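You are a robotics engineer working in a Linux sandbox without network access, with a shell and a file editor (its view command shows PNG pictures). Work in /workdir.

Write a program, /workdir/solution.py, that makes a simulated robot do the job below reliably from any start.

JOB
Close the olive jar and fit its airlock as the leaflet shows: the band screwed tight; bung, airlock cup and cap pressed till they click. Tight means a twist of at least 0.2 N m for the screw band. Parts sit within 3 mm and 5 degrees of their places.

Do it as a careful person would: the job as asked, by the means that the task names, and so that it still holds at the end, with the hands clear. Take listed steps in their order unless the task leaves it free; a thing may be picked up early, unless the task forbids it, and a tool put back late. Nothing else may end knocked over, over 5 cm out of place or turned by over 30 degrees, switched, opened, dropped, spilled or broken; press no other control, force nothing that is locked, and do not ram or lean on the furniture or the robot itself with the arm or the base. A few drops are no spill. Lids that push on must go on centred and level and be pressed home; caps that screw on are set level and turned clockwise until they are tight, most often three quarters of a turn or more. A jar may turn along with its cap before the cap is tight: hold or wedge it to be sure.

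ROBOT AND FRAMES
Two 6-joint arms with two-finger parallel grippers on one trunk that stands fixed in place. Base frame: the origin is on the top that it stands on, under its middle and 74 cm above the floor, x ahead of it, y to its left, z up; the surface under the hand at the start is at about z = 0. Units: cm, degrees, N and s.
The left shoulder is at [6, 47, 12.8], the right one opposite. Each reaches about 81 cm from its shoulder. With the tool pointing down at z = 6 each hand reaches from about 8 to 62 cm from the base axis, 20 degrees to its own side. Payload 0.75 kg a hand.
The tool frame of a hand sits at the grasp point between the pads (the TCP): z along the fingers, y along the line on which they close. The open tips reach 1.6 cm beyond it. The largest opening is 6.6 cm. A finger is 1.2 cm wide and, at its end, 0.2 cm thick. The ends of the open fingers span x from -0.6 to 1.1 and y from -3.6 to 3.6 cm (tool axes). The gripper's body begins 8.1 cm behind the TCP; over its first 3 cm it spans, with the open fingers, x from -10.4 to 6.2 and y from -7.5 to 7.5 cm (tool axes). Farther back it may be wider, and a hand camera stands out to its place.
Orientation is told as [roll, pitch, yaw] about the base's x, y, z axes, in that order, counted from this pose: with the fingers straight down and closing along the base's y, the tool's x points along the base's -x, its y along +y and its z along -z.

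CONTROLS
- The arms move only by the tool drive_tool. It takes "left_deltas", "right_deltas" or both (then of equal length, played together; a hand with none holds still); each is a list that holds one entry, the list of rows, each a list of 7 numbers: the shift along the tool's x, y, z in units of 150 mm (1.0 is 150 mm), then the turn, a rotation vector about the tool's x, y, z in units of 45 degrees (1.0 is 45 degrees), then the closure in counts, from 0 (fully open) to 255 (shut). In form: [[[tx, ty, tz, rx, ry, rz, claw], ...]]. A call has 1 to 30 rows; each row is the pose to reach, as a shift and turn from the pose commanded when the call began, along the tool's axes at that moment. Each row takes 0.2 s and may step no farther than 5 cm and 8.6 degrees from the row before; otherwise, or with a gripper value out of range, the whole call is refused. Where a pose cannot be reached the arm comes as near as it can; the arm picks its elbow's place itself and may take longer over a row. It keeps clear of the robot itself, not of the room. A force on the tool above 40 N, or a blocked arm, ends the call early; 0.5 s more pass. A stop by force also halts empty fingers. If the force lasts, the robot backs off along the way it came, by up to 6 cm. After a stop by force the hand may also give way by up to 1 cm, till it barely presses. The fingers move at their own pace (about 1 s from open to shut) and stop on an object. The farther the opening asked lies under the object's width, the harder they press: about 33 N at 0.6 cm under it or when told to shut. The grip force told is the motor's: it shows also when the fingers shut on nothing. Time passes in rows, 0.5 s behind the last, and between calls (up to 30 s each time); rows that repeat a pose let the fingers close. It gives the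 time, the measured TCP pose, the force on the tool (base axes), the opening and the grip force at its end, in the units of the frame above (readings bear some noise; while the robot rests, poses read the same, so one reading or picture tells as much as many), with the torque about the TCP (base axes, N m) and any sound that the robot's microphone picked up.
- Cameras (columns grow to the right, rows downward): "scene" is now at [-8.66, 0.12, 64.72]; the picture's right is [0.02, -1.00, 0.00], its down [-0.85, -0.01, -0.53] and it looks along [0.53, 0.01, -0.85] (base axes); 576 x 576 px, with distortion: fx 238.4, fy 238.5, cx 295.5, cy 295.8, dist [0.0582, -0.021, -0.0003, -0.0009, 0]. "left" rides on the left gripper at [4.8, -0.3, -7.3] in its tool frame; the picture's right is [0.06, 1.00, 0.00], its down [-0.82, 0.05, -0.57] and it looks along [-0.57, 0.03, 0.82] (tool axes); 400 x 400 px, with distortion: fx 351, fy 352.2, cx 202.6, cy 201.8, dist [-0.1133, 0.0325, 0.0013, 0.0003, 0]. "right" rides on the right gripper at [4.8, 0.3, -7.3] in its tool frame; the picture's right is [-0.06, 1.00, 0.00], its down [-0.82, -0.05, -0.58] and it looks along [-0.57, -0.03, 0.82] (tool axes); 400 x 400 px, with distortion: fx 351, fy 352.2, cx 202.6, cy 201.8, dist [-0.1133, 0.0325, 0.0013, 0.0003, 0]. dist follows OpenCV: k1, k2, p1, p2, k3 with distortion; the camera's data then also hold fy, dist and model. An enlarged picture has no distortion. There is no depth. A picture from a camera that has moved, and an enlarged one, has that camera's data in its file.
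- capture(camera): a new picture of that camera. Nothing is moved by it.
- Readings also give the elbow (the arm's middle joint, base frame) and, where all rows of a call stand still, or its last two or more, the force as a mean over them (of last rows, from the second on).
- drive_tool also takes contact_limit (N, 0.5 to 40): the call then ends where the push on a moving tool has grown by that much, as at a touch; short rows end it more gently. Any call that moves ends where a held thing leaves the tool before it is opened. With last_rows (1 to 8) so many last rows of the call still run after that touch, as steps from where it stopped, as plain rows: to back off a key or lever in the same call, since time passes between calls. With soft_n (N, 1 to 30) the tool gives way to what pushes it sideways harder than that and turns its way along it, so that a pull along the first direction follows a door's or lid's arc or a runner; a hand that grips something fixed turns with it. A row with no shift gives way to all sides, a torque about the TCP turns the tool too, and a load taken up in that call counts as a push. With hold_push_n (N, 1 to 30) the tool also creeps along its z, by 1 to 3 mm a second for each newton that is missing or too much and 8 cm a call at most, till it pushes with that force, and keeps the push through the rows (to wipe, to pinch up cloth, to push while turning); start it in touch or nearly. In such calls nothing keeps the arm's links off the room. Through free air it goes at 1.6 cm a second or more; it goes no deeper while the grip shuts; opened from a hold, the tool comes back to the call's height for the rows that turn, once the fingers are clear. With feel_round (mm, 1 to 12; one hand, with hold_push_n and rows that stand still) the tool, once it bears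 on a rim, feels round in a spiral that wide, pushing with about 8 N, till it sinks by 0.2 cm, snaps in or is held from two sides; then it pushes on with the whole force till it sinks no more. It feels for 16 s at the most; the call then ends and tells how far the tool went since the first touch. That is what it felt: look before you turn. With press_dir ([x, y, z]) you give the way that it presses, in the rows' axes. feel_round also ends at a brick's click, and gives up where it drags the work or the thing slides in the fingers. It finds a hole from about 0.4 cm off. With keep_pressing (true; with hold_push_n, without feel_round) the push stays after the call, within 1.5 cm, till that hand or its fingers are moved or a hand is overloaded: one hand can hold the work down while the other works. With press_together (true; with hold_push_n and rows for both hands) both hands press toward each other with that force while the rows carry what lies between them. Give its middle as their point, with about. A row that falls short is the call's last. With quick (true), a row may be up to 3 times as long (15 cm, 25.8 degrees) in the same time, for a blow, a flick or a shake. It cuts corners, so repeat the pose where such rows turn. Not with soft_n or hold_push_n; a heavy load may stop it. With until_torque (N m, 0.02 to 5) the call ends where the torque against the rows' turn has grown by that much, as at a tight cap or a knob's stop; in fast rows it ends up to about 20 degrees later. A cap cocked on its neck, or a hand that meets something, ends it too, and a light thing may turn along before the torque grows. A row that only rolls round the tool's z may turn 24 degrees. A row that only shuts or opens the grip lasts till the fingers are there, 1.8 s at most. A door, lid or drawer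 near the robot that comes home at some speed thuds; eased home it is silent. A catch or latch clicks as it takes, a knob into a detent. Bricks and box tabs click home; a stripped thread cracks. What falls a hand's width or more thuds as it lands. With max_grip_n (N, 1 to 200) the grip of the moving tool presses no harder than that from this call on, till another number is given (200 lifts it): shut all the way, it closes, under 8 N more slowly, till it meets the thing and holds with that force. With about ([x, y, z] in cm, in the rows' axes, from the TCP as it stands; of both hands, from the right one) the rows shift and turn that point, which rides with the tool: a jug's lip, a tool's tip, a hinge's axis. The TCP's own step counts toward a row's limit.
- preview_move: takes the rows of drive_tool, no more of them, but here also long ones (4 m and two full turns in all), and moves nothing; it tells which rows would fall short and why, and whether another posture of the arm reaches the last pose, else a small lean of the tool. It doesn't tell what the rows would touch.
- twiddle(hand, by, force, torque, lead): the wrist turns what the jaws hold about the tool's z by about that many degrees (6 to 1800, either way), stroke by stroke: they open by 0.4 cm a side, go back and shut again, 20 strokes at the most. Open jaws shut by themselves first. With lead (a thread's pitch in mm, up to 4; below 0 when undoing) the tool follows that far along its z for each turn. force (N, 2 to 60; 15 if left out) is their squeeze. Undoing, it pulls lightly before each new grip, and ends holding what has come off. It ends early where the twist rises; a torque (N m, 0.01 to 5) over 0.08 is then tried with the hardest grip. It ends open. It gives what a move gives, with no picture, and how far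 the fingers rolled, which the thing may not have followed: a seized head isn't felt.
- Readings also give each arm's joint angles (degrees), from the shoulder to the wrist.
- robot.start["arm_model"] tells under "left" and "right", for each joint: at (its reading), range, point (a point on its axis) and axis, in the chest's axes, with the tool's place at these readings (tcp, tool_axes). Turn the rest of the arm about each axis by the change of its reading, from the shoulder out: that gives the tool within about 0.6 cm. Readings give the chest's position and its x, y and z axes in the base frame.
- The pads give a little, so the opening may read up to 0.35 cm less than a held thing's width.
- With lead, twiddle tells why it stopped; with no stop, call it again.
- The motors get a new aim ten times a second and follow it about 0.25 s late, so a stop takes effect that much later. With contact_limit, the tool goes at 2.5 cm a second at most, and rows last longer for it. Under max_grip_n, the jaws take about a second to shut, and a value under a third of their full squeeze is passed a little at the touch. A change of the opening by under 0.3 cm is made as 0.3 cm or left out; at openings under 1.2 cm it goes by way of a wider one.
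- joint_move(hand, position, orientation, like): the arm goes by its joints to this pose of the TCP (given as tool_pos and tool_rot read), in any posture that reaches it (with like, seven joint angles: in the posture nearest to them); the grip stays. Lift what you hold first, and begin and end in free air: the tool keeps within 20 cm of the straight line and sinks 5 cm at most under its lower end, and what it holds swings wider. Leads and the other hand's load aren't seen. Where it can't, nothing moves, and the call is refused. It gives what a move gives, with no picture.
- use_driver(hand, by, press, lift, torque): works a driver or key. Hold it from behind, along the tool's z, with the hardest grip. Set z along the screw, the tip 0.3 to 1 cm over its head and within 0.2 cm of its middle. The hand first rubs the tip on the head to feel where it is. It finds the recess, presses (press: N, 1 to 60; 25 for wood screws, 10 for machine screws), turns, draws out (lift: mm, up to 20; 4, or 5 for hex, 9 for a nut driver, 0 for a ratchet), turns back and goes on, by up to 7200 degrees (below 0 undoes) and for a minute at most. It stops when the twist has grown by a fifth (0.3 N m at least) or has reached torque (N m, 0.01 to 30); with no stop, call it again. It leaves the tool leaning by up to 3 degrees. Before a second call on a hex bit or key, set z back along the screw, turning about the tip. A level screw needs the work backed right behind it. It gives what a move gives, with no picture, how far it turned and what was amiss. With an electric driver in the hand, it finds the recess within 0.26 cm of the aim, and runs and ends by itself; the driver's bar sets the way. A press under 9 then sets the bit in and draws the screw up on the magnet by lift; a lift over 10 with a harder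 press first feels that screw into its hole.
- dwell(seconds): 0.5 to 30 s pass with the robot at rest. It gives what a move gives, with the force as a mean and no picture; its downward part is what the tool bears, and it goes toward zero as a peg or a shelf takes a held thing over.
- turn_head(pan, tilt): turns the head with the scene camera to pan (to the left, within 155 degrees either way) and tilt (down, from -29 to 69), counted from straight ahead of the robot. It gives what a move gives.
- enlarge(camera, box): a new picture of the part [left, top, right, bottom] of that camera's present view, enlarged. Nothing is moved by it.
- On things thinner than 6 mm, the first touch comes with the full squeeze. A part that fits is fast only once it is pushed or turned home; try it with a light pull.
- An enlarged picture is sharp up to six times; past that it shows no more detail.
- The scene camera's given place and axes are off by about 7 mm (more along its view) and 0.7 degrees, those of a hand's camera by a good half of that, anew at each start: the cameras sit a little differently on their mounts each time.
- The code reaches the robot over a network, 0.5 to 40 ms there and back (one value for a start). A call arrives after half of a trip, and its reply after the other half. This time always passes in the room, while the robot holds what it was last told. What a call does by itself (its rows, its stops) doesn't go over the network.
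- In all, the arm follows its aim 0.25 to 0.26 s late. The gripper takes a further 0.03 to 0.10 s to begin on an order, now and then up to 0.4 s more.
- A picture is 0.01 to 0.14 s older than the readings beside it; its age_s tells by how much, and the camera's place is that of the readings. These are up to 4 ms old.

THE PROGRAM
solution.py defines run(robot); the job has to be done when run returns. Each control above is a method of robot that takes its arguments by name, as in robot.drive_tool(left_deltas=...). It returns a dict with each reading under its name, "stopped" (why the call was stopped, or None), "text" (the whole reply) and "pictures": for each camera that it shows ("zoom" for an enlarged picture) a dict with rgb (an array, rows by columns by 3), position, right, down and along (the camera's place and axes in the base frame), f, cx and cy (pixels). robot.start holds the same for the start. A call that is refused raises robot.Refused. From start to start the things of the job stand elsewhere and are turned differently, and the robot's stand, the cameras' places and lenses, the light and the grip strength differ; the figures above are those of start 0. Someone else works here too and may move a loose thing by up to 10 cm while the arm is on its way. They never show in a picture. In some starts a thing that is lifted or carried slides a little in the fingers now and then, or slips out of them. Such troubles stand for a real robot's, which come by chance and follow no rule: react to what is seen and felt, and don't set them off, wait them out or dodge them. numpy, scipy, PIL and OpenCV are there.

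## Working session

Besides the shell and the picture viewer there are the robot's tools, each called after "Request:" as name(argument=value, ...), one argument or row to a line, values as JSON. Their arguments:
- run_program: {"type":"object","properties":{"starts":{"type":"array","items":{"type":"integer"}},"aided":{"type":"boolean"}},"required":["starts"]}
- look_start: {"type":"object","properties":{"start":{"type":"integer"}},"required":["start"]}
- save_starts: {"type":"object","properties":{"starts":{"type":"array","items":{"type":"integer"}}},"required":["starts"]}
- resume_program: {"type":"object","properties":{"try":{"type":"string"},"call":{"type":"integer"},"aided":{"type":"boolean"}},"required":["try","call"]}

Start 0 reads:
t: 0.0
left_tool_pos: [28.01, 7.64, 27.35]
left_tool_rot: [0.6, 0.3, -0.1]
left_contact_force: [0.0, 1.4, 0.4]
left_moment: [-0.01, 0.0, 0.0]
left_grip_width: 6.59
left_grasp_force: 0.0
left_joint angles: [60.8, 21.9, 0.0, 50.9, 0.0, 108.0, 60.7]
left_elbow: [14.19, 32.39, 38.4]
right_tool_pos: [31.22, -16.76, 27.4]
right_tool_rot: [-0.5, 0.5, 0.0]
right_contact_force: [-0.7, -1.4, -0.3]
right_moment: [0.0, 0.01, 0.02]
right_grip_width: 6.59
right_grasp_force: 0.0
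right_joint angles: [50.1, 8.2, 0.0, 70.9, 0.1, 101.7, 50.1]
right_elbow: [12.49, -39.2, 41.71]
chest position: [-0.02, 0.01, 12.8]
chest axes: [[1.0, 0.0, 0.0], [0.0, 1.0, 0.0], [0.0, 0.0, 1.0]]
head pan, tilt: [0.9, 57.8]
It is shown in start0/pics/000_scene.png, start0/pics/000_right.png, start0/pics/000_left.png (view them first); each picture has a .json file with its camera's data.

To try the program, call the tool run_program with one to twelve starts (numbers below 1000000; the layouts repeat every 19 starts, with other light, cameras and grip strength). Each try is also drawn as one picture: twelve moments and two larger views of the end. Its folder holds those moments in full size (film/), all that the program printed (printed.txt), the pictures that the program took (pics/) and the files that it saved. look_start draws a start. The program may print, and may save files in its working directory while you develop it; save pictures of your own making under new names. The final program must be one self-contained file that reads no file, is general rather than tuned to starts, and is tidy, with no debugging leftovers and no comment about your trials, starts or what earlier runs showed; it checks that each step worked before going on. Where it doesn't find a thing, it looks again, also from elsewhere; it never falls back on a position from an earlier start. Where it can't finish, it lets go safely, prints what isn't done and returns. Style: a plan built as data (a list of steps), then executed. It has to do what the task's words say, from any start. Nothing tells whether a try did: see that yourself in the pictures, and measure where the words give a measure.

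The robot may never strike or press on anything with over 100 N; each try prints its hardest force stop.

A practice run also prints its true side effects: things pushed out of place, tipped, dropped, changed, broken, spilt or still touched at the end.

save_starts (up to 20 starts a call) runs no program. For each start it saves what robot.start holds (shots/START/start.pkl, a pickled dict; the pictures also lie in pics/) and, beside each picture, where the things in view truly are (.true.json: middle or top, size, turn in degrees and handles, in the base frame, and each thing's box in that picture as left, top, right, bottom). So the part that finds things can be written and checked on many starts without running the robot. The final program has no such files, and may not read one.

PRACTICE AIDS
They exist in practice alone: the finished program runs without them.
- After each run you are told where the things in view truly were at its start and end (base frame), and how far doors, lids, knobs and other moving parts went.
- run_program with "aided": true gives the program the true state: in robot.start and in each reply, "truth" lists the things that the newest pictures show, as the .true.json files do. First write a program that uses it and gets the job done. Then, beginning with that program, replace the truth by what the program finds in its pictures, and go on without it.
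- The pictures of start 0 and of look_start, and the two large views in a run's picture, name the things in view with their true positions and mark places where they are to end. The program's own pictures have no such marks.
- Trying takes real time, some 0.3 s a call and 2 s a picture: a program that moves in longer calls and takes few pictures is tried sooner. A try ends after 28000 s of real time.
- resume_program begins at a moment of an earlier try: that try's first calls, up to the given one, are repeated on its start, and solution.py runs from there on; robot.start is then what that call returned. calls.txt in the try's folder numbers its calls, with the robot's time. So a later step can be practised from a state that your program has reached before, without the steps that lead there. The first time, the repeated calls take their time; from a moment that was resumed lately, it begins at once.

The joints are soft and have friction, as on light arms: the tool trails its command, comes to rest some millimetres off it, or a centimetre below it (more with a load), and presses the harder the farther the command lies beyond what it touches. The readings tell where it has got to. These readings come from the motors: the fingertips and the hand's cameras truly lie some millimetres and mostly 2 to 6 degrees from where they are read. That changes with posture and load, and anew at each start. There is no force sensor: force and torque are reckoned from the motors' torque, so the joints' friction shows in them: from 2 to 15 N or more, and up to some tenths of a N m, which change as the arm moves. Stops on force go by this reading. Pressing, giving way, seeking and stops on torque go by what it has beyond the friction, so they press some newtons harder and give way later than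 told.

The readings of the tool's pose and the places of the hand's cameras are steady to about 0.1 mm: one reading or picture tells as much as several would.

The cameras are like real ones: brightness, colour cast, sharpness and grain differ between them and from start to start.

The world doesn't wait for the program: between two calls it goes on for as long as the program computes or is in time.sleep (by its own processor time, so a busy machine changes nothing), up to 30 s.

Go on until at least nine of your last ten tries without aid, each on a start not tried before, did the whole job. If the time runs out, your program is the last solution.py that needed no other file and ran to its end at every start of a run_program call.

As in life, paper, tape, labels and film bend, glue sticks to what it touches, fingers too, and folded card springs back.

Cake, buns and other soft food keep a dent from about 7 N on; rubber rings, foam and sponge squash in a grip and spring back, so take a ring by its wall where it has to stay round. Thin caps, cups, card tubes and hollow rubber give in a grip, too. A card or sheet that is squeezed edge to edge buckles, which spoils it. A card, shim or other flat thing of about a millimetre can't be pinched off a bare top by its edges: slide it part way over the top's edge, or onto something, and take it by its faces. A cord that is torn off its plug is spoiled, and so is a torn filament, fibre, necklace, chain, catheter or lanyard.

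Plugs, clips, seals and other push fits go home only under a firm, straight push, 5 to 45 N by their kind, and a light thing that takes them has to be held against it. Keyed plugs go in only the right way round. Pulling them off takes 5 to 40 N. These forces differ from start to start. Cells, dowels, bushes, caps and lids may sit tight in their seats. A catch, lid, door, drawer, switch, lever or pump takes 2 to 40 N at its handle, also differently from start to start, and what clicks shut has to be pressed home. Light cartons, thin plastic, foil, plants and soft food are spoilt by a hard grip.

```bash
cd /workdir; ls -laR . | head -50; cat start0/pics/*.json; nproc; free -g; python3 -c "import sys, numpy, scipy, cv2, PIL; print(sys.version, numpy.__version__, scipy.__version__, cv2.__version__, PIL.__version__)"
```

```text
.:
total 16
drwxr-xr-x  4 agent agent 4096 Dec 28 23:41 .
drwxr-xr-x 22 root  root  4096 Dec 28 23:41 ..
drwxr-xr-x  2 agent agent 4096 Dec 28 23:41 pics
drwxr-xr-x  3 agent agent 4096 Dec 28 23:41 start0

./pics:
total 8
drwxr-xr-x 2 agent agent 4096 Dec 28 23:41 .
drwxr-xr-x 4 agent agent 4096 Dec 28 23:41 ..

./start0:
total 12
drwxr-xr-x 3 agent agent 4096 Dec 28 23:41 .
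drwxr-xr-x 4 agent agent 4096 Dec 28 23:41 ..
drwxr-xr-x 2 agent agent 4096 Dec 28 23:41 pics

./start0/pics:
total 972
drwxr-xr-x 2 agent agent   4096 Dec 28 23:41 .
drwxr-xr-x 3 agent agent   4096 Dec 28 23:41 ..
-rw-r--r-- 1 agent agent    272 Jan  1  1970 000_left.json
-rw-r--r-- 1 agent agent 234084 Jan  1  1970 000_left.png
-rw-r--r-- 1 agent agent    274 Jan  1  1970 000_right.json
-rw-r--r-- 1 agent agent 218780 Jan  1  1970 000_right.png
-rw-r--r-- 1 agent agent    272 Jan  1  1970 000_scene.json
-rw-r--r-- 1 agent agent 512083 Jan  1  1970 000_scene.png
{"position": [23.29, 7.27, 34.67], "right": [-0.0584, 0.9982, 0.0109], "down": [0.8193, 0.0418, 0.5717], "along": [0.5702, 0.0424, -0.8203], "f": 351.0, "cx": 202.6, "cy": 201.8, "fy": 352.2, "dist": [-0.1133, 0.0325, 0.0013, 0.0003, 0], "model": "radial", "age_s": 0.031}{"position": [26.47, -16.42, 34.75], "right": [0.0594, 0.9982, -0.0084], "down": [0.8209, -0.0441, 0.5694], "along": [0.568, -0.0407, -0.822], "f": 351.0, "cx": 202.6, "cy": 201.8, "fy": 352.2, "dist": [-0.1133, 0.0325, 0.0013, 0.0003, 0], "model": "radial", "age_s": 0.046}{"position": [-8.66, 0.12, 64.72], "right": [0.0151, -0.9999, 0.0], "down": [-0.8463, -0.0128, -0.5325], "along": [0.5324, 0.008, -0.8464], "f": 238.4, "cx": 295.5, "cy": 295.8, "fy": 238.5, "dist": [0.0582, -0.021, -0.0003, -0.0009, 0], "model": "radial", "age_s": 0.021}2
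               total        used        free      shared  buff/cache   available
Mem:               3           0           3           0           0           3
Swap:              0           0           0
3.13.15 (main, Aug  5 2026, 12:25:43) [GCC 15.3.0] 2.3.5 1.16.1 4.12.0 12.3.0
```

View /workdir/start0/pics/000_scene.png

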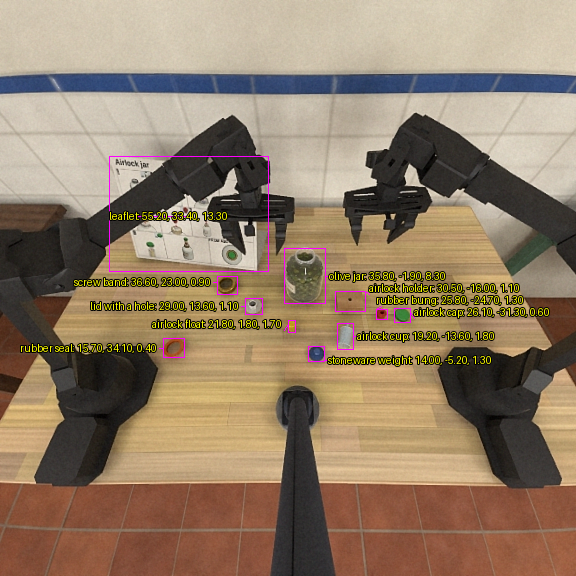

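View /workdir/start0/pics/000_right.png

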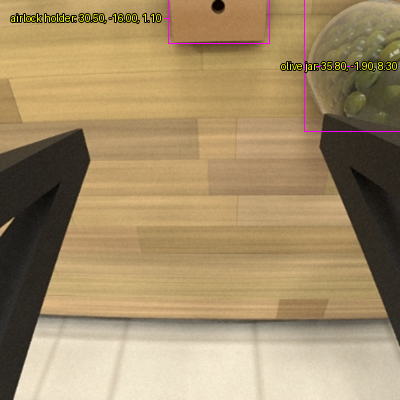

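View /workdir/start0/pics/000_left.png

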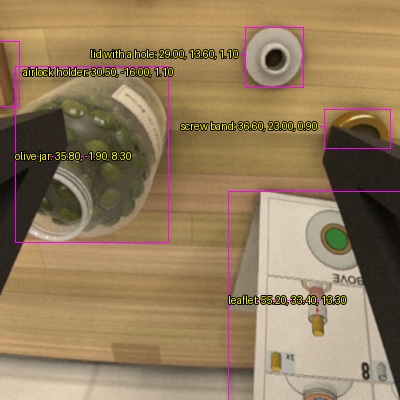

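Request:
save_starts(
  starts=[0,1,2,3,4,5,6,7,8,9,10,11,12,13,14,15,16,17,18],
)

```text
shots/0: start.pkl, pics/000_scene.true.json, pics/000_right.true.json, pics/000_left.true.json
shots/1: start.pkl, pics/000_scene.true.json, pics/000_right.true.json, pics/000_left.true.json
shots/2: start.pkl, pics/000_scene.true.json, pics/000_right.true.json, pics/000_left.true.json
shots/3: start.pkl, pics/000_scene.true.json, pics/000_right.true.json, pics/000_left.true.json
shots/4: start.pkl, pics/000_scene.true.json, pics/000_right.true.json, pics/000_left.true.json
shots/5: start.pkl, pics/000_scene.true.json, pics/000_right.true.json, pics/000_left.true.json
shots/6: start.pkl, pics/000_scene.true.json, pics/000_right.true.json, pics/000_left.true.json
shots/7: start.pkl, pics/000_scene.true.json, pics/000_right.true.json, pics/000_left.true.json
shots/8: start.pkl, pics/000_scene.true.json, pics/000_right.true.json, pics/000_left.true.json
shots/9: start.pkl, pics/000_scene.true.json, pics/000_right.true.json, pics/000_left.true.json
shots/10: start.pkl, pics/000_scene.true.json, pics/000_right.true.json, pics/000_left.true.json
shots/11: start.pkl, pics/000_scene.true.json, pics/000_right.true.json, pics/000_left.true.json
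shots/12: start.pkl, pics/000_scene.true.json, pics/000_right.true.json, pics/000_left.true.json
shots/13: start.pkl, pics/000_scene.true.json, pics/000_right.true.json, pics/000_left.true.json
shots/14: start.pkl, pics/000_scene.true.json, pics/000_right.true.json, pics/000_left.true.json
shots/15: start.pkl, pics/000_scene.true.json, pics/000_right.true.json, pics/000_left.true.json
shots/16: start.pkl, pics/000_scene.true.json, pics/000_right.true.json, pics/000_left.true.json
shots/17: start.pkl, pics/000_scene.true.json, pics/000_right.true.json, pics/000_left.true.json
shots/18: start.pkl, pics/000_scene.true.json, pics/000_right.true.json, pics/000_left.true.json
```

```bash
cd /workdir; ls shots/0 shots/0/pics; cat shots/0/pics/*scene.true.json; python3 -c "
import pickle
s=pickle.load(open('shots/0/start.pkl','rb'))
for k,v in s.items():
    if k=='pictures': print(k,{c:list(p.keys()) for c,p in v.items()})
    else: print(k,':',v)
"
```

```text
shots/0:
pics
start.pkl

shots/0/pics:
000_left.json
000_left.png
000_left.true.json
000_right.json
000_right.png
000_right.true.json
000_scene.json
000_scene.png
000_scene.true.json
{"time_s": 0.0, "things": [{"name": "olive jar", "centre": [35.8, -1.9, 8.3], "size": [11.5, 11.5, 16.5], "yaw": -153.0, "tilt": 0, "foot_top_z": [0.0, 16.5], "box": [284, 248, 325, 303]}, {"name": "stoneware weight", "centre": [14.0, -5.2, 1.3], "size": [4.2, 4.2, 2.6], "yaw": -83.0, "tilt": 0, "foot_top_z": [0.0, 2.7], "box": [308, 346, 324, 361]}, {"name": "rubber seal", "centre": [15.7, 34.1, 0.4], "size": [5.2, 5.2, 0.8], "yaw": 129.0, "tilt": 0, "foot_top_z": [0.0, 0.8], "box": [163, 338, 184, 357]}, {"name": "lid with a hole", "centre": [29.0, 13.6, 1.1], "size": [5.2, 5.2, 2.2], "yaw": -144.0, "tilt": 0, "foot_top_z": [0.0, 2.2], "box":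 [245, 298, 262, 314]}, {"name": "airlock float", "centre": [21.8, 1.8, 1.7], "size": [2.2, 2.2, 3.4], "yaw": -37.0, "tilt": 0, "foot_top_z": [0.0, 3.4], "box": [288, 320, 295, 332]}, {"name": "screw band", "centre": [36.6, 23.0, 0.9], "size": [6.0, 6.0, 1.8], "yaw": -67.0, "tilt": 0, "foot_top_z": [0.0, 1.8], "box": [217, 276, 237, 294]}, {"name": "rubber bung", "centre": [25.8, -24.7, 1.3], "size": [2.8, 2.8, 2.6], "yaw": -91.0, "tilt": 0, "foot_top_z": [0.0, 2.6], "box": [376, 309, 387, 319]}, {"name": "airlock cup", "centre": [19.2, -13.6, 1.8], "size": [3.6, 3.6, 7.0], "yaw": -100.0, "tilt": 90, "foot_top_z": [0.0, 3.6], "box": [337, 323, 353, 349]}, {"name": "airlock cap", "centre": [26.1, -31.3, 0.6], "size": [4.2, 4.2, 1.2], "yaw": 84.0, "tilt": 0, "foot_top_z": [0.0, 1.2], "box": [394, 308, 410, 322]}, {"name": "airlock holder", "centre": [30.5, -16.0, 1.1], "size": [8.0, 5.6, 2.2], "yaw": -90.0, "tilt": 0, "foot_top_z": [0.0, 2.2], "box": [335, 291, 365, 311]}, {"name": "leaflet", "centre": [55.2, 33.4, 13.3], "size": [42.0, 19.3, 26.5], "yaw": -97.0, "tilt": 0, "foot_top_z": [0.0, 26.5], "box": [109, 156, 268, 271]}]}stopped : None
text : t: 0.0
left_tool_pos: [28.01, 7.64, 27.35]
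left_tool_rot: [0.6, 0.3, -0.1]
left_contact_force: [0.0, 1.4, 0.4]
left_moment: [-0.01, 0.0, 0.0]
left_grip_width: 6.59
left_grasp_force: 0.0
left_joint angles: [60.8, 21.9, 0.0, 50.9, 0.0, 108.0, 60.7]
left_elbow: [14.19, 32.39, 38.4]
right_tool_pos: [31.22, -16.76, 27.4]
right_tool_rot: [-0.5, 0.5, 0.0]
right_contact_force: [-0.7, -1.4, -0.3]
right_moment: [0.0, 0.01, 0.02]
right_grip_width: 6.59
right_grasp_force: 0.0
right_joint angles: [50.1, 8.2, 0.0, 70.9, 0.1, 101.7, 50.1]
right_elbow: [12.49, -39.2, 41.71]
chest position: [-0.02, 0.01, 12.8]
chest axes: [[1.0, 0.0, 0.0], [0.0, 1.0, 0.0], [0.0, 0.0, 1.0]]
head pan, tilt: [0.9, 57.8]
t : 0.0
left_tool_pos : [28.01, 7.64, 27.35]
left_tool_rot : [0.6, 0.3, -0.1]
left_contact_force : [0.0, 1.4, 0.4]
left_moment : [-0.01, 0.0, 0.0]
left_grip_width : 6.59
left_grasp_force : 0.0
left_joint angles : [60.8, 21.9, 0.0, 50.9, 0.0, 108.0, 60.7]
left_elbow : [14.19, 32.39, 38.4]
right_tool_pos : [31.22, -16.76, 27.4]
right_tool_rot : [-0.5, 0.5, 0.0]
right_contact_force : [-0.7, -1.4, -0.3]
right_moment : [0.0, 0.01, 0.02]
right_grip_width : 6.59
right_grasp_force : 0.0
right_joint angles : [50.1, 8.2, 0.0, 70.9, 0.1, 101.7, 50.1]
right_elbow : [12.49, -39.2, 41.71]
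chest position : [-0.02, 0.01, 12.8]
chest axes : [[1.0, 0.0, 0.0], [0.0, 1.0, 0.0], [0.0, 0.0, 1.0]]
head pan, tilt : [0.9, 57.8]
pictures {'scene': ['position', 'right', 'down', 'along', 'f', 'cx', 'cy', 'fy', 'dist', 'model', 'age_s', 'rgb'], 'right': ['position', 'right', 'down', 'along', 'f', 'cx', 'cy', 'fy', 'dist', 'model', 'age_s', 'rgb'], 'left': ['position', 'right', 'down', 'along', 'f', 'cx', 'cy', 'fy', 'dist', 'model', 'age_s', 'rgb']}
arm_model : {'left': {'at': [60.78, 21.86, 0.0, 50.88, 0.02, 107.96, 60.66], 'range': [[-175.0, 175.0], [-104.0, 70.0], [0.0, 0.0], [2.0, 178.0], [-175.0, 175.0], [-105.0, 126.0], [-175.0, 175.0]], 'point': [[6.0, 47.0, -4.8], [6.0, 47.0, 0.0], [6.0, 47.0, 0.0], [14.15, 32.43, 25.63], [23.47, 15.76, 31.56], [28.14, 7.42, 34.53], [28.07, 7.53, 24.06]], 'axis': [[0.0, 0.0, -1.0], [0.8728, 0.4882, 0.0], [0.0, 0.0, 0.0], [0.8728, 0.4882, 0.0], [-0.4662, 0.8335, -0.2967], [0.8728, 0.488, -0.0004], [0.0064, -0.0106, 0.9999]], 'slides': [False, False, False, False, False, False, False], 'tcp': [28.02, 7.64, 14.56], 'tool_axes': [[-1.0, 0.0013, 0.0056], [0.0014, 0.9999, 0.0106], [-0.0056, 0.0106, -0.9999]]}, 'right': {'at': [50.14, 8.16, 0.0, 70.87, 0.11, 101.66, 50.08], 'range': [[-175.0, 175.0], [-104.0, 70.0], [0.0, 0.0], [2.0, 178.0], [-175.0, 175.0], [-105.0, 126.0], [-175.0, 175.0]], 'point': [[6.0, -47.0, -4.8], [6.0, -47.0, 0.0], [6.0, -47.0, 0.0], [12.51, -39.21, 28.85], [25.09, -24.14, 32.66], [31.38, -16.6, 34.56], [31.29, -16.68, 24.09]], 'axis': [[0.0, 0.0, 1.0], [-0.7676, 0.6409, 0.0], [0.0, 0.0, 0.0], [-0.7676, 0.6409, 0.0], [0.6292, 0.7536, 0.1903], [-0.7678, 0.6406, 0.0018], [-0.0091, -0.008, -0.9999]], 'slides': [False, False, False, False, False, False, False], 'tcp': [31.21, -16.76, 14.59], 'tool_axes': [[-1.0, -0.0006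, 0.0083], [-0.0007, 1.0, -0.008], [-0.0083, -0.008, -0.9999]]}}
```

```bash
cd /workdir; python3 -c "
import json,cv2,numpy as np,pickle
for s in range(19):
    t=json.load(open(f'shots/{s}/pics/000_scene.true.json'))
    st=pickle.load(open(f'shots/{s}/start.pkl','rb'))
    print('== start',s, st['left_tool_pos'], st['right_tool_pos'], st['head pan, tilt'], st['chest position'])
    for th in t['things']:
        print('  ',th['name'].ljust(18),th['centre'],th['size'],th['yaw'],th['tilt'],th['foot_top_z'])
ims=[cv2.imread(f'shots/{s}/pics/000_scene.png')[100:440,60:520] for s in range(19)]+[np.zeros((340,460,3),np.uint8)]
cv2.imwrite('m1.png',np.vstack([np.hstack(ims[i*3:i*3+3]) for i in range(3)]))
cv2.imwrite('m2.png',np.vstack([np.hstack(ims[9+i*3:9+i*3+3]) for i in range(3)]))
"
```

```text
== start 0 [28.01, 7.64, 27.35] [31.22, -16.76, 27.4] [0.9, 57.8] [-0.02, 0.01, 12.8]
   olive jar          [35.8, -1.9, 8.3] [11.5, 11.5, 16.5] -153.0 0 [0.0, 16.5]
   stoneware weight   [14.0, -5.2, 1.3] [4.2, 4.2, 2.6] -83.0 0 [0.0, 2.7]
   rubber seal        [15.7, 34.1, 0.4] [5.2, 5.2, 0.8] 129.0 0 [0.0, 0.8]
   lid with a hole    [29.0, 13.6, 1.1] [5.2, 5.2, 2.2] -144.0 0 [0.0, 2.2]
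   airlock float      [21.8, 1.8, 1.7] [2.2, 2.2, 3.4] -37.0 0 [0.0, 3.4]
   screw band         [36.6, 23.0, 0.9] [6.0, 6.0, 1.8] -67.0 0 [0.0, 1.8]
   rubber bung        [25.8, -24.7, 1.3] [2.8, 2.8, 2.6] -91.0 0 [0.0, 2.6]
   airlock cup        [19.2, -13.6, 1.8] [3.6, 3.6, 7.0] -100.0 90 [0.0, 3.6]
   airlock cap        [26.1, -31.3, 0.6] [4.2, 4.2, 1.2] 84.0 0 [0.0, 1.2]
   airlock holder     [30.5, -16.0, 1.1] [8.0, 5.6, 2.2] -90.0 0 [0.0, 2.2]
   leaflet            [55.2, 33.4, 13.3] [42.0, 19.3, 26.5] -97.0 0 [0.0, 26.5]
== start 1 [33.66, 11.2, 27.27] [31.48, -16.28, 27.42] [0.9, 61.4] [0.01, -0.02, 12.8]
   olive jar          [28.0, 5.3, 8.3] [11.5, 11.5, 16.5] -153.0 0 [0.0, 16.5]
   stoneware weight   [41.1, 17.2, 1.3] [4.2, 4.2, 2.6] -14.0 0 [0.0, 2.7]
   rubber seal        [14.6, 14.8, 0.4] [5.2, 5.2, 0.8] 10.0 0 [0.0, 0.8]
   lid with a hole    [20.1, 35.6, 1.1] [5.2, 5.2, 2.2] -76.0 0 [0.0, 2.2]
   airlock float      [31.3, -20.0, 1.7] [2.2, 2.2, 3.4] 24.0 0 [0.0, 3.4]
   screw band         [35.9, 27.4, 0.9] [6.0, 6.0, 1.8] -48.0 0 [0.0, 1.8]
   rubber bung        [16.6, -4.5, 1.3] [2.8, 2.8, 2.6] 22.0 0 [0.0, 2.6]
   airlock cup        [42.1, -32.5, 1.8] [3.6, 3.6, 7.0] -155.0 90 [0.0, 3.6]
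   airlock cap        [40.7, 1.5, 0.6] [4.2, 4.2, 1.2] 9.0 0 [0.0, 1.2]
   airlock holder     [35.5, -11.0, 1.1] [8.0, 5.6, 2.2] -90.0 0 [0.0, 2.2]
   leaflet            [56.6, 26.9, 13.3] [42.0, 19.3, 26.5] -90.0 0 [0.0, 26.5]
== start 2 [28.2, 6.93, 27.3] [31.76, -15.62, 27.37] [4.7, 61.0] [-0.01, 0.0, 12.82]
   olive jar          [28.8, -4.4, 8.3] [11.5, 11.5, 16.5] -92.0 0 [0.0, 16.5]
   stoneware weight   [10.5, 6.9, 1.3] [4.2, 4.2, 2.6] 84.0 0 [0.0, 2.7]
   rubber seal        [19.1, 23.4, 0.4] [5.2, 5.2, 0.8] -59.0 0 [0.0, 0.8]
   lid with a hole    [43.6, 2.6, 1.1] [5.2, 5.2, 2.2] 43.0 0 [0.0, 2.2]
   airlock float      [29.1, -16.4, 1.7] [2.2, 2.2, 3.4] -14.0 0 [0.0, 3.4]
   screw band         [32.6, 16.7, 0.9] [6.0, 6.0, 1.8] 0.0 0 [0.0, 1.8]
   rubber bung        [46.8, -14.0, 1.3] [2.8, 2.8, 2.6] 47.0 0 [0.0, 2.6]
   airlock cup        [21.3, 5.3, 1.8] [3.6, 3.6, 7.0] -85.0 90 [0.0, 3.6]
   airlock cap        [17.5, -9.9, 0.6] [4.2, 4.2, 1.2] 17.0 0 [0.0, 1.2]
   airlock holder     [35.5, -21.0, 1.1] [8.0, 5.6, 2.2] -90.0 0 [0.0, 2.2]
   leaflet            [61.9, 25.5, 13.3] [42.0, 19.3, 26.5] -89.0 0 [0.0, 26.5]
== start 3 [27.99, 7.66, 27.26] [29.71, -19.32, 27.49] [7.9, 63.0] [0.01, -0.01, 12.82]
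   olive jar          [30.0, 2.2, 8.3] [11.5, 11.5, 16.5] 95.0 0 [0.0, 16.5]
   stoneware weight   [27.4, 18.5, 1.3] [4.2, 4.2, 2.6] -40.0 0 [0.0, 2.7]
   rubber seal        [18.6, 24.5, 0.4] [5.2, 5.2, 0.8] 110.0 0 [0.0, 0.8]
   lid with a hole    [10.9, 8.9, 1.1] [5.2, 5.2, 2.2] 177.0 0 [0.0, 2.2]
   airlock float      [17.8, 3.7, 1.7] [2.2, 2.2, 3.4] -43.0 0 [0.0, 3.4]
   screw band         [22.5, 35.8, 0.9] [6.0, 6.0, 1.8] -10.0 0 [0.0, 1.8]
   rubber bung        [23.0, -27.5, 1.3] [2.8, 2.8, 2.6] 99.0 0 [0.0, 2.6]
   airlock cup        [7.6, -15.1, 1.8] [3.6, 3.6, 7.0] 94.0 90 [0.0, 3.6]
   airlock cap        [23.4, -20.8, 0.6] [4.2, 4.2, 1.2] -115.0 0 [0.0, 1.2]
   airlock holder     [20.5, -11.0, 1.1] [8.0, 5.6, 2.2] -90.0 0 [0.0, 2.2]
   leaflet            [47.2, 36.7, 13.3] [42.0, 19.3, 26.5] -103.0 0 [0.0, 26.5]
== start 4 [33.39, 12.04, 27.31] [26.08, -12.67, 31.47] [4.0, 68.8] [0.0, 0.01, 12.8]
   olive jar          [24.5, 10.4, 8.3] [11.5, 11.5, 16.5] 9.0 0 [0.0, 16.5]
   stoneware weight   [24.0, 27.7, 1.3] [4.2, 4.2, 2.6] 175.0 0 [0.0, 2.7]
   rubber seal        [9.1, 25.2, 0.4] [5.2, 5.2, 0.8] -80.0 0 [0.0, 0.8]
   lid with a hole    [38.2, 8.8, 1.1] [5.2, 5.2, 2.2] 15.0 0 [0.0, 2.2]
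   airlock float      [13.2, -20.2, 1.7] [2.2, 2.2, 3.4] -71.0 0 [0.0, 3.4]
   screw band         [28.1, 36.6, 0.9] [6.0, 6.0, 1.8] 87.0 0 [0.0, 1.8]
   rubber bung        [15.6, -10.1, 1.3] [2.8, 2.8, 2.6] 3.0 0 [0.0, 2.6]
   airlock cup        [35.4, -18.6, 1.8] [3.6, 3.6, 7.0] -22.0 90 [0.0, 3.6]
   airlock cap        [23.2, -32.5, 0.6] [4.2, 4.2, 1.2] 102.0 0 [0.0, 1.2]
   airlock holder     [30.5, -6.0, 1.1] [8.0, 5.6, 2.2] -90.0 0 [0.0, 2.2]
   leaflet            [56.2, 28.3, 13.3] [42.0, 19.3, 26.5] -91.0 0 [0.0, 26.5]
== start 5 [31.57, 16.1, 27.35] [33.1, -12.72, 27.33] [10.1, 68.8] [0.01, 0.01, 12.81]
   olive jar          [16.9, 6.6, 8.3] [11.5, 11.5, 16.5] -31.0 0 [0.0, 16.5]
   stoneware weight   [40.6, 13.2, 1.3] [4.2, 4.2, 2.6] 30.0 0 [0.0, 2.7]
   rubber seal        [20.3, 27.2, 0.4] [5.2, 5.2, 0.8] 82.0 0 [0.0, 0.8]
   lid with a hole    [43.3, -3.9, 1.1] [5.2, 5.2, 2.2] -56.0 0 [0.0, 2.2]
   airlock float      [22.7, -12.2, 1.7] [2.2, 2.2, 3.4] -126.0 0 [0.0, 3.4]
   screw band         [39.2, 32.7, 0.9] [6.0, 6.0, 1.8] 96.0 0 [0.0, 1.8]
   rubber bung        [25.5, -5.7, 1.3] [2.8, 2.8, 2.6] 70.0 0 [0.0, 2.6]
   airlock cup        [3.8, -15.4, 1.8] [3.6, 3.6, 7.0] 140.0 90 [0.0, 3.6]
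   airlock cap        [43.4, -22.5, 0.6] [4.2, 4.2, 1.2] 39.0 0 [0.0, 1.2]
   airlock holder     [30.5, -16.0, 1.1] [8.0, 5.6, 2.2] -90.0 0 [0.0, 2.2]
   leaflet            [61.4, 16.5, 13.3] [42.0, 19.3, 26.5] -82.0 0 [0.0, 26.5]
== start 6 [32.0, 15.31, 27.39] [33.56, -11.32, 27.35] [0.3, 55.8] [0.01, -0.02, 12.79]
   olive jar          [23.5, 3.2, 8.3] [11.5, 11.5, 16.5] -113.0 0 [0.0, 16.5]
   stoneware weight   [42.1, 39.9, 1.3] [4.2, 4.2, 2.6] -113.0 0 [0.0, 2.7]
   rubber seal        [11.4, 26.7, 0.4] [5.2, 5.2, 0.8] -106.0 0 [0.0, 0.8]
   lid with a hole    [32.7, 18.8, 1.1] [5.2, 5.2, 2.2] 166.0 0 [0.0, 2.2]
   airlock float      [41.5, -31.8, 1.7] [2.2, 2.2, 3.4] -125.0 0 [0.0, 3.4]
   screw band         [32.8, 35.4, 0.9] [6.0, 6.0, 1.8] 73.0 0 [0.0, 1.8]
   rubber bung        [11.9, 10.2, 1.3] [2.8, 2.8, 2.6] -87.0 0 [0.0, 2.6]
   airlock cup        [43.9, -12.3, 1.8] [3.6, 3.6, 7.0] -148.0 90 [0.0, 3.6]
   airlock cap        [38.1, -1.0, 0.6] [4.2, 4.2, 1.2] -75.0 0 [0.0, 1.2]
   airlock holder     [35.5, -11.0, 1.1] [8.0, 5.6, 2.2] -90.0 0 [0.0, 2.2]
   leaflet            [63.8, 22.2, 13.3] [42.0, 19.3, 26.5] -81.0 0 [0.0, 26.5]
== start 7 [28.31, 6.57, 27.29] [31.91, -15.38, 27.39] [6.1, 51.4] [0.0, 0.01, 12.8]
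   olive jar          [40.8, 3.8, 8.3] [11.5, 11.5, 16.5] -9.0 0 [0.0, 16.5]
   stoneware weight   [11.8, 16.8, 1.3] [4.2, 4.2, 2.6] -127.0 0 [0.0, 2.7]
   rubber seal        [29.3, 24.9, 0.4] [5.2, 5.2, 0.8] 34.0 0 [0.0, 0.8]
   lid with a hole    [33.9, 16.0, 1.1] [5.2, 5.2, 2.2] 100.0 0 [0.0, 2.2]
   airlock float      [39.1, -27.2, 1.7] [2.2, 2.2, 3.4] 174.0 0 [0.0, 3.4]
   screw band         [43.1, 31.6, 0.9] [6.0, 6.0, 1.8] -55.0 0 [0.0, 1.8]
   rubber bung        [25.8, -26.7, 1.3] [2.8, 2.8, 2.6] 147.0 0 [0.0, 2.6]
   airlock cup        [13.2, -20.2, 1.8] [3.6, 3.6, 7.0] 118.0 90 [0.0, 3.6]
   airlock cap        [14.7, -2.7, 0.6] [4.2, 4.2, 1.2] -83.0 0 [0.0, 1.2]
   airlock holder     [35.5, -11.0, 1.1] [8.0, 5.6, 2.2] -90.0 0 [0.0, 2.2]
   leaflet            [62.9, 25.3, 13.3] [42.0, 19.3, 26.5] -98.0 0 [0.0, 26.5]
== start 8 [30.04, 46.95, 32.65] [28.25, -30.95, 35.37] [1.7, 54.1] [-0.0, -0.0, 12.8]
   olive jar          [27.6, -8.0, 8.3] [11.5, 11.5, 16.5] -98.0 0 [0.0, 16.5]
   stoneware weight   [12.9, 2.6, 1.3] [4.2, 4.2, 2.6] 97.0 0 [0.0, 2.7]
   rubber seal        [38.6, 0.1, 0.4] [5.2, 5.2, 0.8] -93.0 0 [0.0, 0.8]
   lid with a hole    [14.3, 29.9, 1.1] [5.2, 5.2, 2.2] -12.0 0 [0.0, 2.2]
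   airlock float      [26.2, -34.2, 1.7] [2.2, 2.2, 3.4] 27.0 0 [0.0, 3.4]
   screw band         [38.4, 15.5, 0.9] [6.0, 6.0, 1.8] 5.0 0 [0.0, 1.8]
   rubber bung        [37.5, -32.8, 1.3] [2.8, 2.8, 2.6] 27.0 0 [0.0, 2.6]
   airlock cup        [45.3, -8.3, 1.8] [3.6, 3.6, 7.0] 167.0 90 [0.0, 3.6]
   airlock cap        [18.8, -21.5, 0.6] [4.2, 4.2, 1.2] -34.0 0 [0.0, 1.2]
   airlock holder     [35.5, -21.0, 1.1] [8.0, 5.6, 2.2] -90.0 0 [0.0, 2.2]
== start 9 [32.83, 26.02, 27.48] [30.05, -47.0, 32.57] [8.2, 56.5] [0.01, -0.01, 12.8]
   olive jar          [30.5, 10.1, 8.3] [11.5, 11.5, 16.5] 67.0 0 [0.0, 16.5]
   stoneware weight   [7.1, 28.3, 1.3] [4.2, 4.2, 2.6] -146.0 0 [0.0, 2.7]
   rubber seal        [37.9, 44.1, 0.4] [5.2, 5.2, 0.8] 174.0 0 [0.0, 0.8]
   lid with a hole    [36.5, 34.3, 1.1] [5.2, 5.2, 2.2] -101.0 0 [0.0, 2.2]
   airlock float      [41.1, 2.3, 1.7] [2.2, 2.2, 3.4] 166.0 0 [0.0, 3.4]
   screw band         [21.4, 31.7, 0.9] [6.0, 6.0, 1.8] -154.0 0 [0.0, 1.8]
   rubber bung        [37.7, 21.2, 1.3] [2.8, 2.8, 2.6] -176.0 0 [0.0, 2.6]
   airlock cup        [19.3, -6.1, 1.8] [3.6, 3.6, 7.0] 166.0 90 [0.0, 3.6]
   airlock cap        [30.0, -27.2, 0.6] [4.2, 4.2, 1.2] -10.0 0 [0.0, 1.2]
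   leaflet            [59.9, 38.5, 13.3] [42.0, 19.3, 26.5] -97.0 0 [0.0, 26.5]
   airlock holder     [30.5, -6.0, 1.1] [8.0, 5.6, 2.2] -90.0 0 [0.0, 2.2]
== start 10 [30.03, 47.04, 32.53] [31.32, -33.84, 32.88] [-13.7, 68.8] [0.0, 0.01, 12.79]
   olive jar          [19.6, -4.5, 8.3] [11.5, 11.5, 16.5] -38.0 0 [0.0, 16.5]
   stoneware weight   [31.6, 6.3, 1.3] [4.2, 4.2, 2.6] 93.0 0 [0.0, 2.7]
   rubber seal        [37.8, -15.9, 0.4] [5.2, 5.2, 0.8] 16.0 0 [0.0, 0.8]
   lid with a hole    [7.3, -18.0, 1.1] [5.2, 5.2, 2.2] 111.0 0 [0.0, 2.2]
   airlock float      [32.7, -35.2, 1.7] [2.2, 2.2, 3.4] 36.0 0 [0.0, 3.4]
   screw band         [20.4, 24.1, 0.9] [6.0, 6.0, 1.8] -84.0 0 [0.0, 1.8]
   rubber bung        [13.8, -28.1, 1.3] [2.8, 2.8, 2.6] -131.0 0 [0.0, 2.6]
   airlock cup        [1.8, -32.0, 1.8] [3.6, 3.6, 7.0] -53.0 90 [0.0, 3.6]
   airlock cap        [24.1, -30.6, 0.6] [4.2, 4.2, 1.2] 20.0 0 [0.0, 1.2]
   airlock holder     [25.5, -21.0, 1.1] [8.0, 5.6, 2.2] -90.0 0 [0.0, 2.2]
   leaflet            [53.0, 23.1, 13.3] [42.0, 19.3, 26.5] -83.0 0 [0.0, 26.5]
== start 11 [30.02, 46.98, 32.6] [30.73, -34.83, 33.78] [4.0, 58.2] [-0.0, -0.02, 12.8]
   olive jar          [27.9, -6.1, 8.3] [11.5, 11.5, 16.5] -101.0 0 [0.0, 16.5]
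   stoneware weight   [14.6, -19.1, 1.3] [4.2, 4.2, 2.6] -106.0 0 [0.0, 2.7]
   rubber seal        [27.0, 30.2, 0.4] [5.2, 5.2, 0.8] -1.0 0 [0.0, 0.8]
   lid with a hole    [39.1, 15.8, 1.1] [5.2, 5.2, 2.2] 92.0 0 [0.0, 2.2]
   airlock float      [7.2, -20.1, 1.7] [2.2, 2.2, 3.4] 162.0 0 [0.0, 3.4]
   screw band         [40.0, -2.3, 0.9] [6.0, 6.0, 1.8] -165.0 0 [0.0, 1.8]
   rubber bung        [53.2, -34.3, 1.3] [2.8, 2.8, 2.6] 44.0 0 [0.0, 2.6]
   airlock cup        [48.6, -15.4, 1.8] [3.6, 3.6, 7.0] -63.0 90 [0.0, 3.6]
   airlock cap        [22.1, -27.8, 0.6] [4.2, 4.2, 1.2] -99.0 0 [0.0, 1.2]
   airlock holder     [35.5, -21.0, 1.1] [8.0, 5.6, 2.2] -90.0 0 [0.0, 2.2]
== start 12 [31.95, 15.34, 27.44] [32.77, -13.45, 27.35] [4.4, 54.1] [0.01, -0.01, 12.78]
   olive jar          [17.8, -7.1, 8.3] [11.5, 11.5, 16.5] 103.0 0 [0.0, 16.5]
   stoneware weight   [37.3, 16.2, 1.3] [4.2, 4.2, 2.6] 114.0 0 [0.0, 2.7]
   rubber seal        [19.3, 27.6, 0.4] [5.2, 5.2, 0.8] -94.0 0 [0.0, 0.8]
   lid with a hole    [24.3, 7.6, 1.1] [5.2, 5.2, 2.2] 14.0 0 [0.0, 2.2]
   airlock float      [24.7, -32.5, 1.7] [2.2, 2.2, 3.4] -137.0 0 [0.0, 3.4]
   screw band         [32.4, 28.3, 0.9] [6.0, 6.0, 1.8] -179.0 0 [0.0, 1.8]
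   rubber bung        [29.8, 17.8, 1.3] [2.8, 2.8, 2.6] 160.0 0 [0.0, 2.6]
   airlock cup        [46.5, -13.2, 1.8] [3.6, 3.6, 7.0] -154.0 90 [0.0, 3.6]
   airlock cap        [43.2, -2.9, 0.6] [4.2, 4.2, 1.2] 141.0 0 [0.0, 1.2]
   airlock holder     [35.5, -11.0, 1.1] [8.0, 5.6, 2.2] -90.0 0 [0.0, 2.2]
   leaflet            [61.5, 22.4, 13.3] [42.0, 19.3, 26.5] -84.0 0 [0.0, 26.5]
== start 13 [28.52, 5.41, 27.28] [33.56, -25.01, 27.51] [5.6, 52.5] [-0.01, 0.0, 12.79]
   olive jar          [41.7, 5.1, 8.3] [11.5, 11.5, 16.5] 17.0 0 [0.0, 16.5]
   stoneware weight   [19.9, -7.4, 1.3] [4.2, 4.2, 2.6] 83.0 0 [0.0, 2.7]
   rubber seal        [41.8, 19.4, 0.4] [5.2, 5.2, 0.8] -33.0 0 [0.0, 0.8]
   lid with a hole    [26.1, 1.3, 1.1] [5.2, 5.2, 2.2] 16.0 0 [0.0, 2.2]
   airlock float      [35.9, -22.2, 1.7] [2.2, 2.2, 3.4] -161.0 0 [0.0, 3.4]
   screw band         [31.1, 40.0, 0.9] [6.0, 6.0, 1.8] -33.0 0 [0.0, 1.8]
   rubber bung        [54.0, -20.7, 1.3] [2.8, 2.8, 2.6] -98.0 0 [0.0, 2.6]
   airlock cup        [26.4, 15.6, 1.8] [3.6, 3.6, 7.0] 99.0 90 [0.0, 3.6]
   airlock cap        [16.1, -23.5, 0.6] [4.2, 4.2, 1.2] -17.0 0 [0.0, 1.2]
   airlock holder     [35.5, -11.0, 1.1] [8.0, 5.6, 2.2] -90.0 0 [0.0, 2.2]
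   leaflet            [61.6, 30.4, 13.3] [42.0, 19.3, 26.5] -92.0 0 [0.0, 26.5]
== start 14 [31.35, 16.56, 27.39] [32.82, -13.27, 27.35] [14.0, 56.2] [-0.02, -0.0, 12.78]
   olive jar          [21.8, 5.1, 8.3] [11.5, 11.5, 16.5] -43.0 0 [0.0, 16.5]
   stoneware weight   [43.1, 28.3, 1.3] [4.2, 4.2, 2.6] -103.0 0 [0.0, 2.7]
   rubber seal        [4.0, 32.7, 0.4] [5.2, 5.2, 0.8] 42.0 0 [0.0, 0.8]
   lid with a hole    [8.6, 10.5, 1.1] [5.2, 5.2, 2.2] 178.0 0 [0.0, 2.2]
   airlock float      [27.6, -23.7, 1.7] [2.2, 2.2, 3.4] 172.0 0 [0.0, 3.4]
   screw band         [43.7, 12.1, 0.9] [6.0, 6.0, 1.8] 83.0 0 [0.0, 1.8]
   rubber bung        [35.5, 0.1, 1.3] [2.8, 2.8, 2.6] -24.0 0 [0.0, 2.6]
   airlock cup        [48.6, -7.0, 1.8] [3.6, 3.6, 7.0] 79.0 90 [0.0, 3.6]
   airlock cap        [14.0, -16.6, 0.6] [4.2, 4.2, 1.2] 103.0 0 [0.0, 1.2]
   airlock holder     [30.5, -11.0, 1.1] [8.0, 5.6, 2.2] -90.0 0 [0.0, 2.2]
   leaflet            [60.6, 23.8, 13.3] [42.0, 19.3, 26.5] -87.0 0 [0.0, 26.5]
== start 15 [27.82, 8.29, 27.32] [26.3, -12.2, 31.07] [-12.7, 56.2] [-0.01, 0.01, 12.79]
   olive jar          [30.4, -3.0, 8.3] [11.5, 11.5, 16.5] -150.0 0 [0.0, 16.5]
   stoneware weight   [17.9, 6.8, 1.3] [4.2, 4.2, 2.6] 53.0 0 [0.0, 2.7]
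   rubber seal        [31.3, 9.8, 0.4] [5.2, 5.2, 0.8] -83.0 0 [0.0, 0.8]
   lid with a hole    [48.5, -15.6, 1.1] [5.2, 5.2, 2.2] 140.0 0 [0.0, 2.2]
   airlock float      [19.7, -14.2, 1.7] [2.2, 2.2, 3.4] -104.0 0 [0.0, 3.4]
   screw band         [15.2, 19.0, 0.9] [6.0, 6.0, 1.8] 57.0 0 [0.0, 1.8]
   rubber bung        [42.8, 6.6, 1.3] [2.8, 2.8, 2.6] 146.0 0 [0.0, 2.6]
   airlock cup        [28.8, -42.5, 1.8] [3.6, 3.6, 7.0] -51.0 90 [0.0, 3.6]
   airlock cap        [12.4, -11.8, 0.6] [4.2, 4.2, 1.2] 42.0 0 [0.0, 1.2]
   airlock holder     [35.5, -21.0, 1.1] [8.0, 5.6, 2.2] -90.0 0 [0.0, 2.2]
   leaflet            [67.1, 17.5, 13.3] [42.0, 19.3, 26.5] -83.0 0 [0.0, 26.5]
== start 16 [27.11, 10.38, 29.65] [32.84, -13.28, 27.36] [-3.7, 53.5] [0.0, -0.01, 12.81]
   olive jar          [25.4, 5.2, 8.3] [11.5, 11.5, 16.5] -68.0 0 [0.0, 16.5]
   stoneware weight   [9.1, -7.2, 1.3] [4.2, 4.2, 2.6] 123.0 0 [0.0, 2.7]
   rubber seal        [21.9, 27.1, 0.4] [5.2, 5.2, 0.8] -94.0 0 [0.0, 0.8]
   lid with a hole    [39.3, 4.2, 1.1] [5.2, 5.2, 2.2] 176.0 0 [0.0, 2.2]
   airlock float      [26.3, -7.4, 1.7] [2.2, 2.2, 3.4] -73.0 0 [0.0, 3.4]
   screw band         [32.9, 35.1, 0.9] [6.0, 6.0, 1.8] -68.0 0 [0.0, 1.8]
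   rubber bung        [9.8, 4.2, 1.3] [2.8, 2.8, 2.6] 146.0 0 [0.0, 2.6]
   airlock cup        [18.8, -18.3, 1.8] [3.6, 3.6, 7.0] 115.0 90 [0.0, 3.6]
   airlock cap        [28.9, -39.8, 0.6] [4.2, 4.2, 1.2] -92.0 0 [0.0, 1.2]
   airlock holder     [30.5, -16.0, 1.1] [8.0, 5.6, 2.2] -90.0 0 [0.0, 2.2]
   leaflet            [58.8, 28.1, 13.3] [42.0, 19.3, 26.5] -81.0 0 [0.0, 26.5]
== start 17 [31.37, 27.78, 30.95] [28.86, -3.16, 27.13] [14.4, 68.8] [-0.01, -0.01, 12.81]
   olive jar          [20.8, 10.0, 8.3] [11.5, 11.5, 16.5] -83.0 0 [0.0, 16.5]
   stoneware weight   [0.7, 9.9, 1.3] [4.2, 4.2, 2.6] -145.0 0 [0.0, 2.7]
   rubber seal        [20.4, 34.2, 0.4] [5.2, 5.2, 0.8] 13.0 0 [0.0, 0.8]
   lid with a hole    [44.3, 16.4, 1.1] [5.2, 5.2, 2.2] -162.0 0 [0.0, 2.2]
   airlock float      [27.7, -16.1, 1.7] [2.2, 2.2, 3.4] 170.0 0 [0.0, 3.4]
   screw band         [34.2, 12.5, 0.9] [6.0, 6.0, 1.8] 12.0 0 [0.0, 1.8]
   rubber bung        [42.8, 4.8, 1.3] [2.8, 2.8, 2.6] 128.0 0 [0.0, 2.6]
   airlock cup        [14.9, -13.7, 1.8] [3.6, 3.6, 7.0] -88.0 90 [0.0, 3.6]
   airlock cap        [34.5, 2.6, 0.6] [4.2, 4.2, 1.2] -92.0 0 [0.0, 1.2]
   airlock holder     [30.5, -6.0, 1.1] [8.0, 5.6, 2.2] -90.0 0 [0.0, 2.2]
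   leaflet            [41.0, 52.0, 13.3] [42.0, 19.3, 26.5] -104.0 0 [0.0, 26.5]
== start 18 [27.91, 7.86, 27.23] [32.36, -14.41, 27.37] [12.9, 60.3] [-0.01, 0.01, 12.8]
   olive jar          [23.5, 8.9, 8.3] [11.5, 11.5, 16.5] -70.0 0 [0.0, 16.5]
   stoneware weight   [35.7, 3.2, 1.3] [4.2, 4.2, 2.6] 142.0 0 [0.0, 2.7]
   rubber seal        [24.8, 24.4, 0.4] [5.2, 5.2, 0.8] 44.0 0 [0.0, 0.8]
   lid with a hole    [20.5, 43.9, 1.1] [5.2, 5.2, 2.2] 96.0 0 [0.0, 2.2]
   airlock float      [50.3, -15.1, 1.7] [2.2, 2.2, 3.4] 168.0 0 [0.0, 3.4]
   screw band         [33.1, 35.6, 0.9] [6.0, 6.0, 1.8] 3.0 0 [0.0, 1.8]
   rubber bung        [14.9, -22.6, 1.3] [2.8, 2.8, 2.6] 126.0 0 [0.0, 2.6]
   airlock cup        [35.6, 19.1, 1.8] [3.6, 3.6, 7.0] 167.0 90 [0.0, 3.6]
   airlock cap        [43.4, -16.1, 0.6] [4.2, 4.2, 1.2] 16.0 0 [0.0, 1.2]
   airlock holder     [30.5, -6.0, 1.1] [8.0, 5.6, 2.2] -90.0 0 [0.0, 2.2]
```

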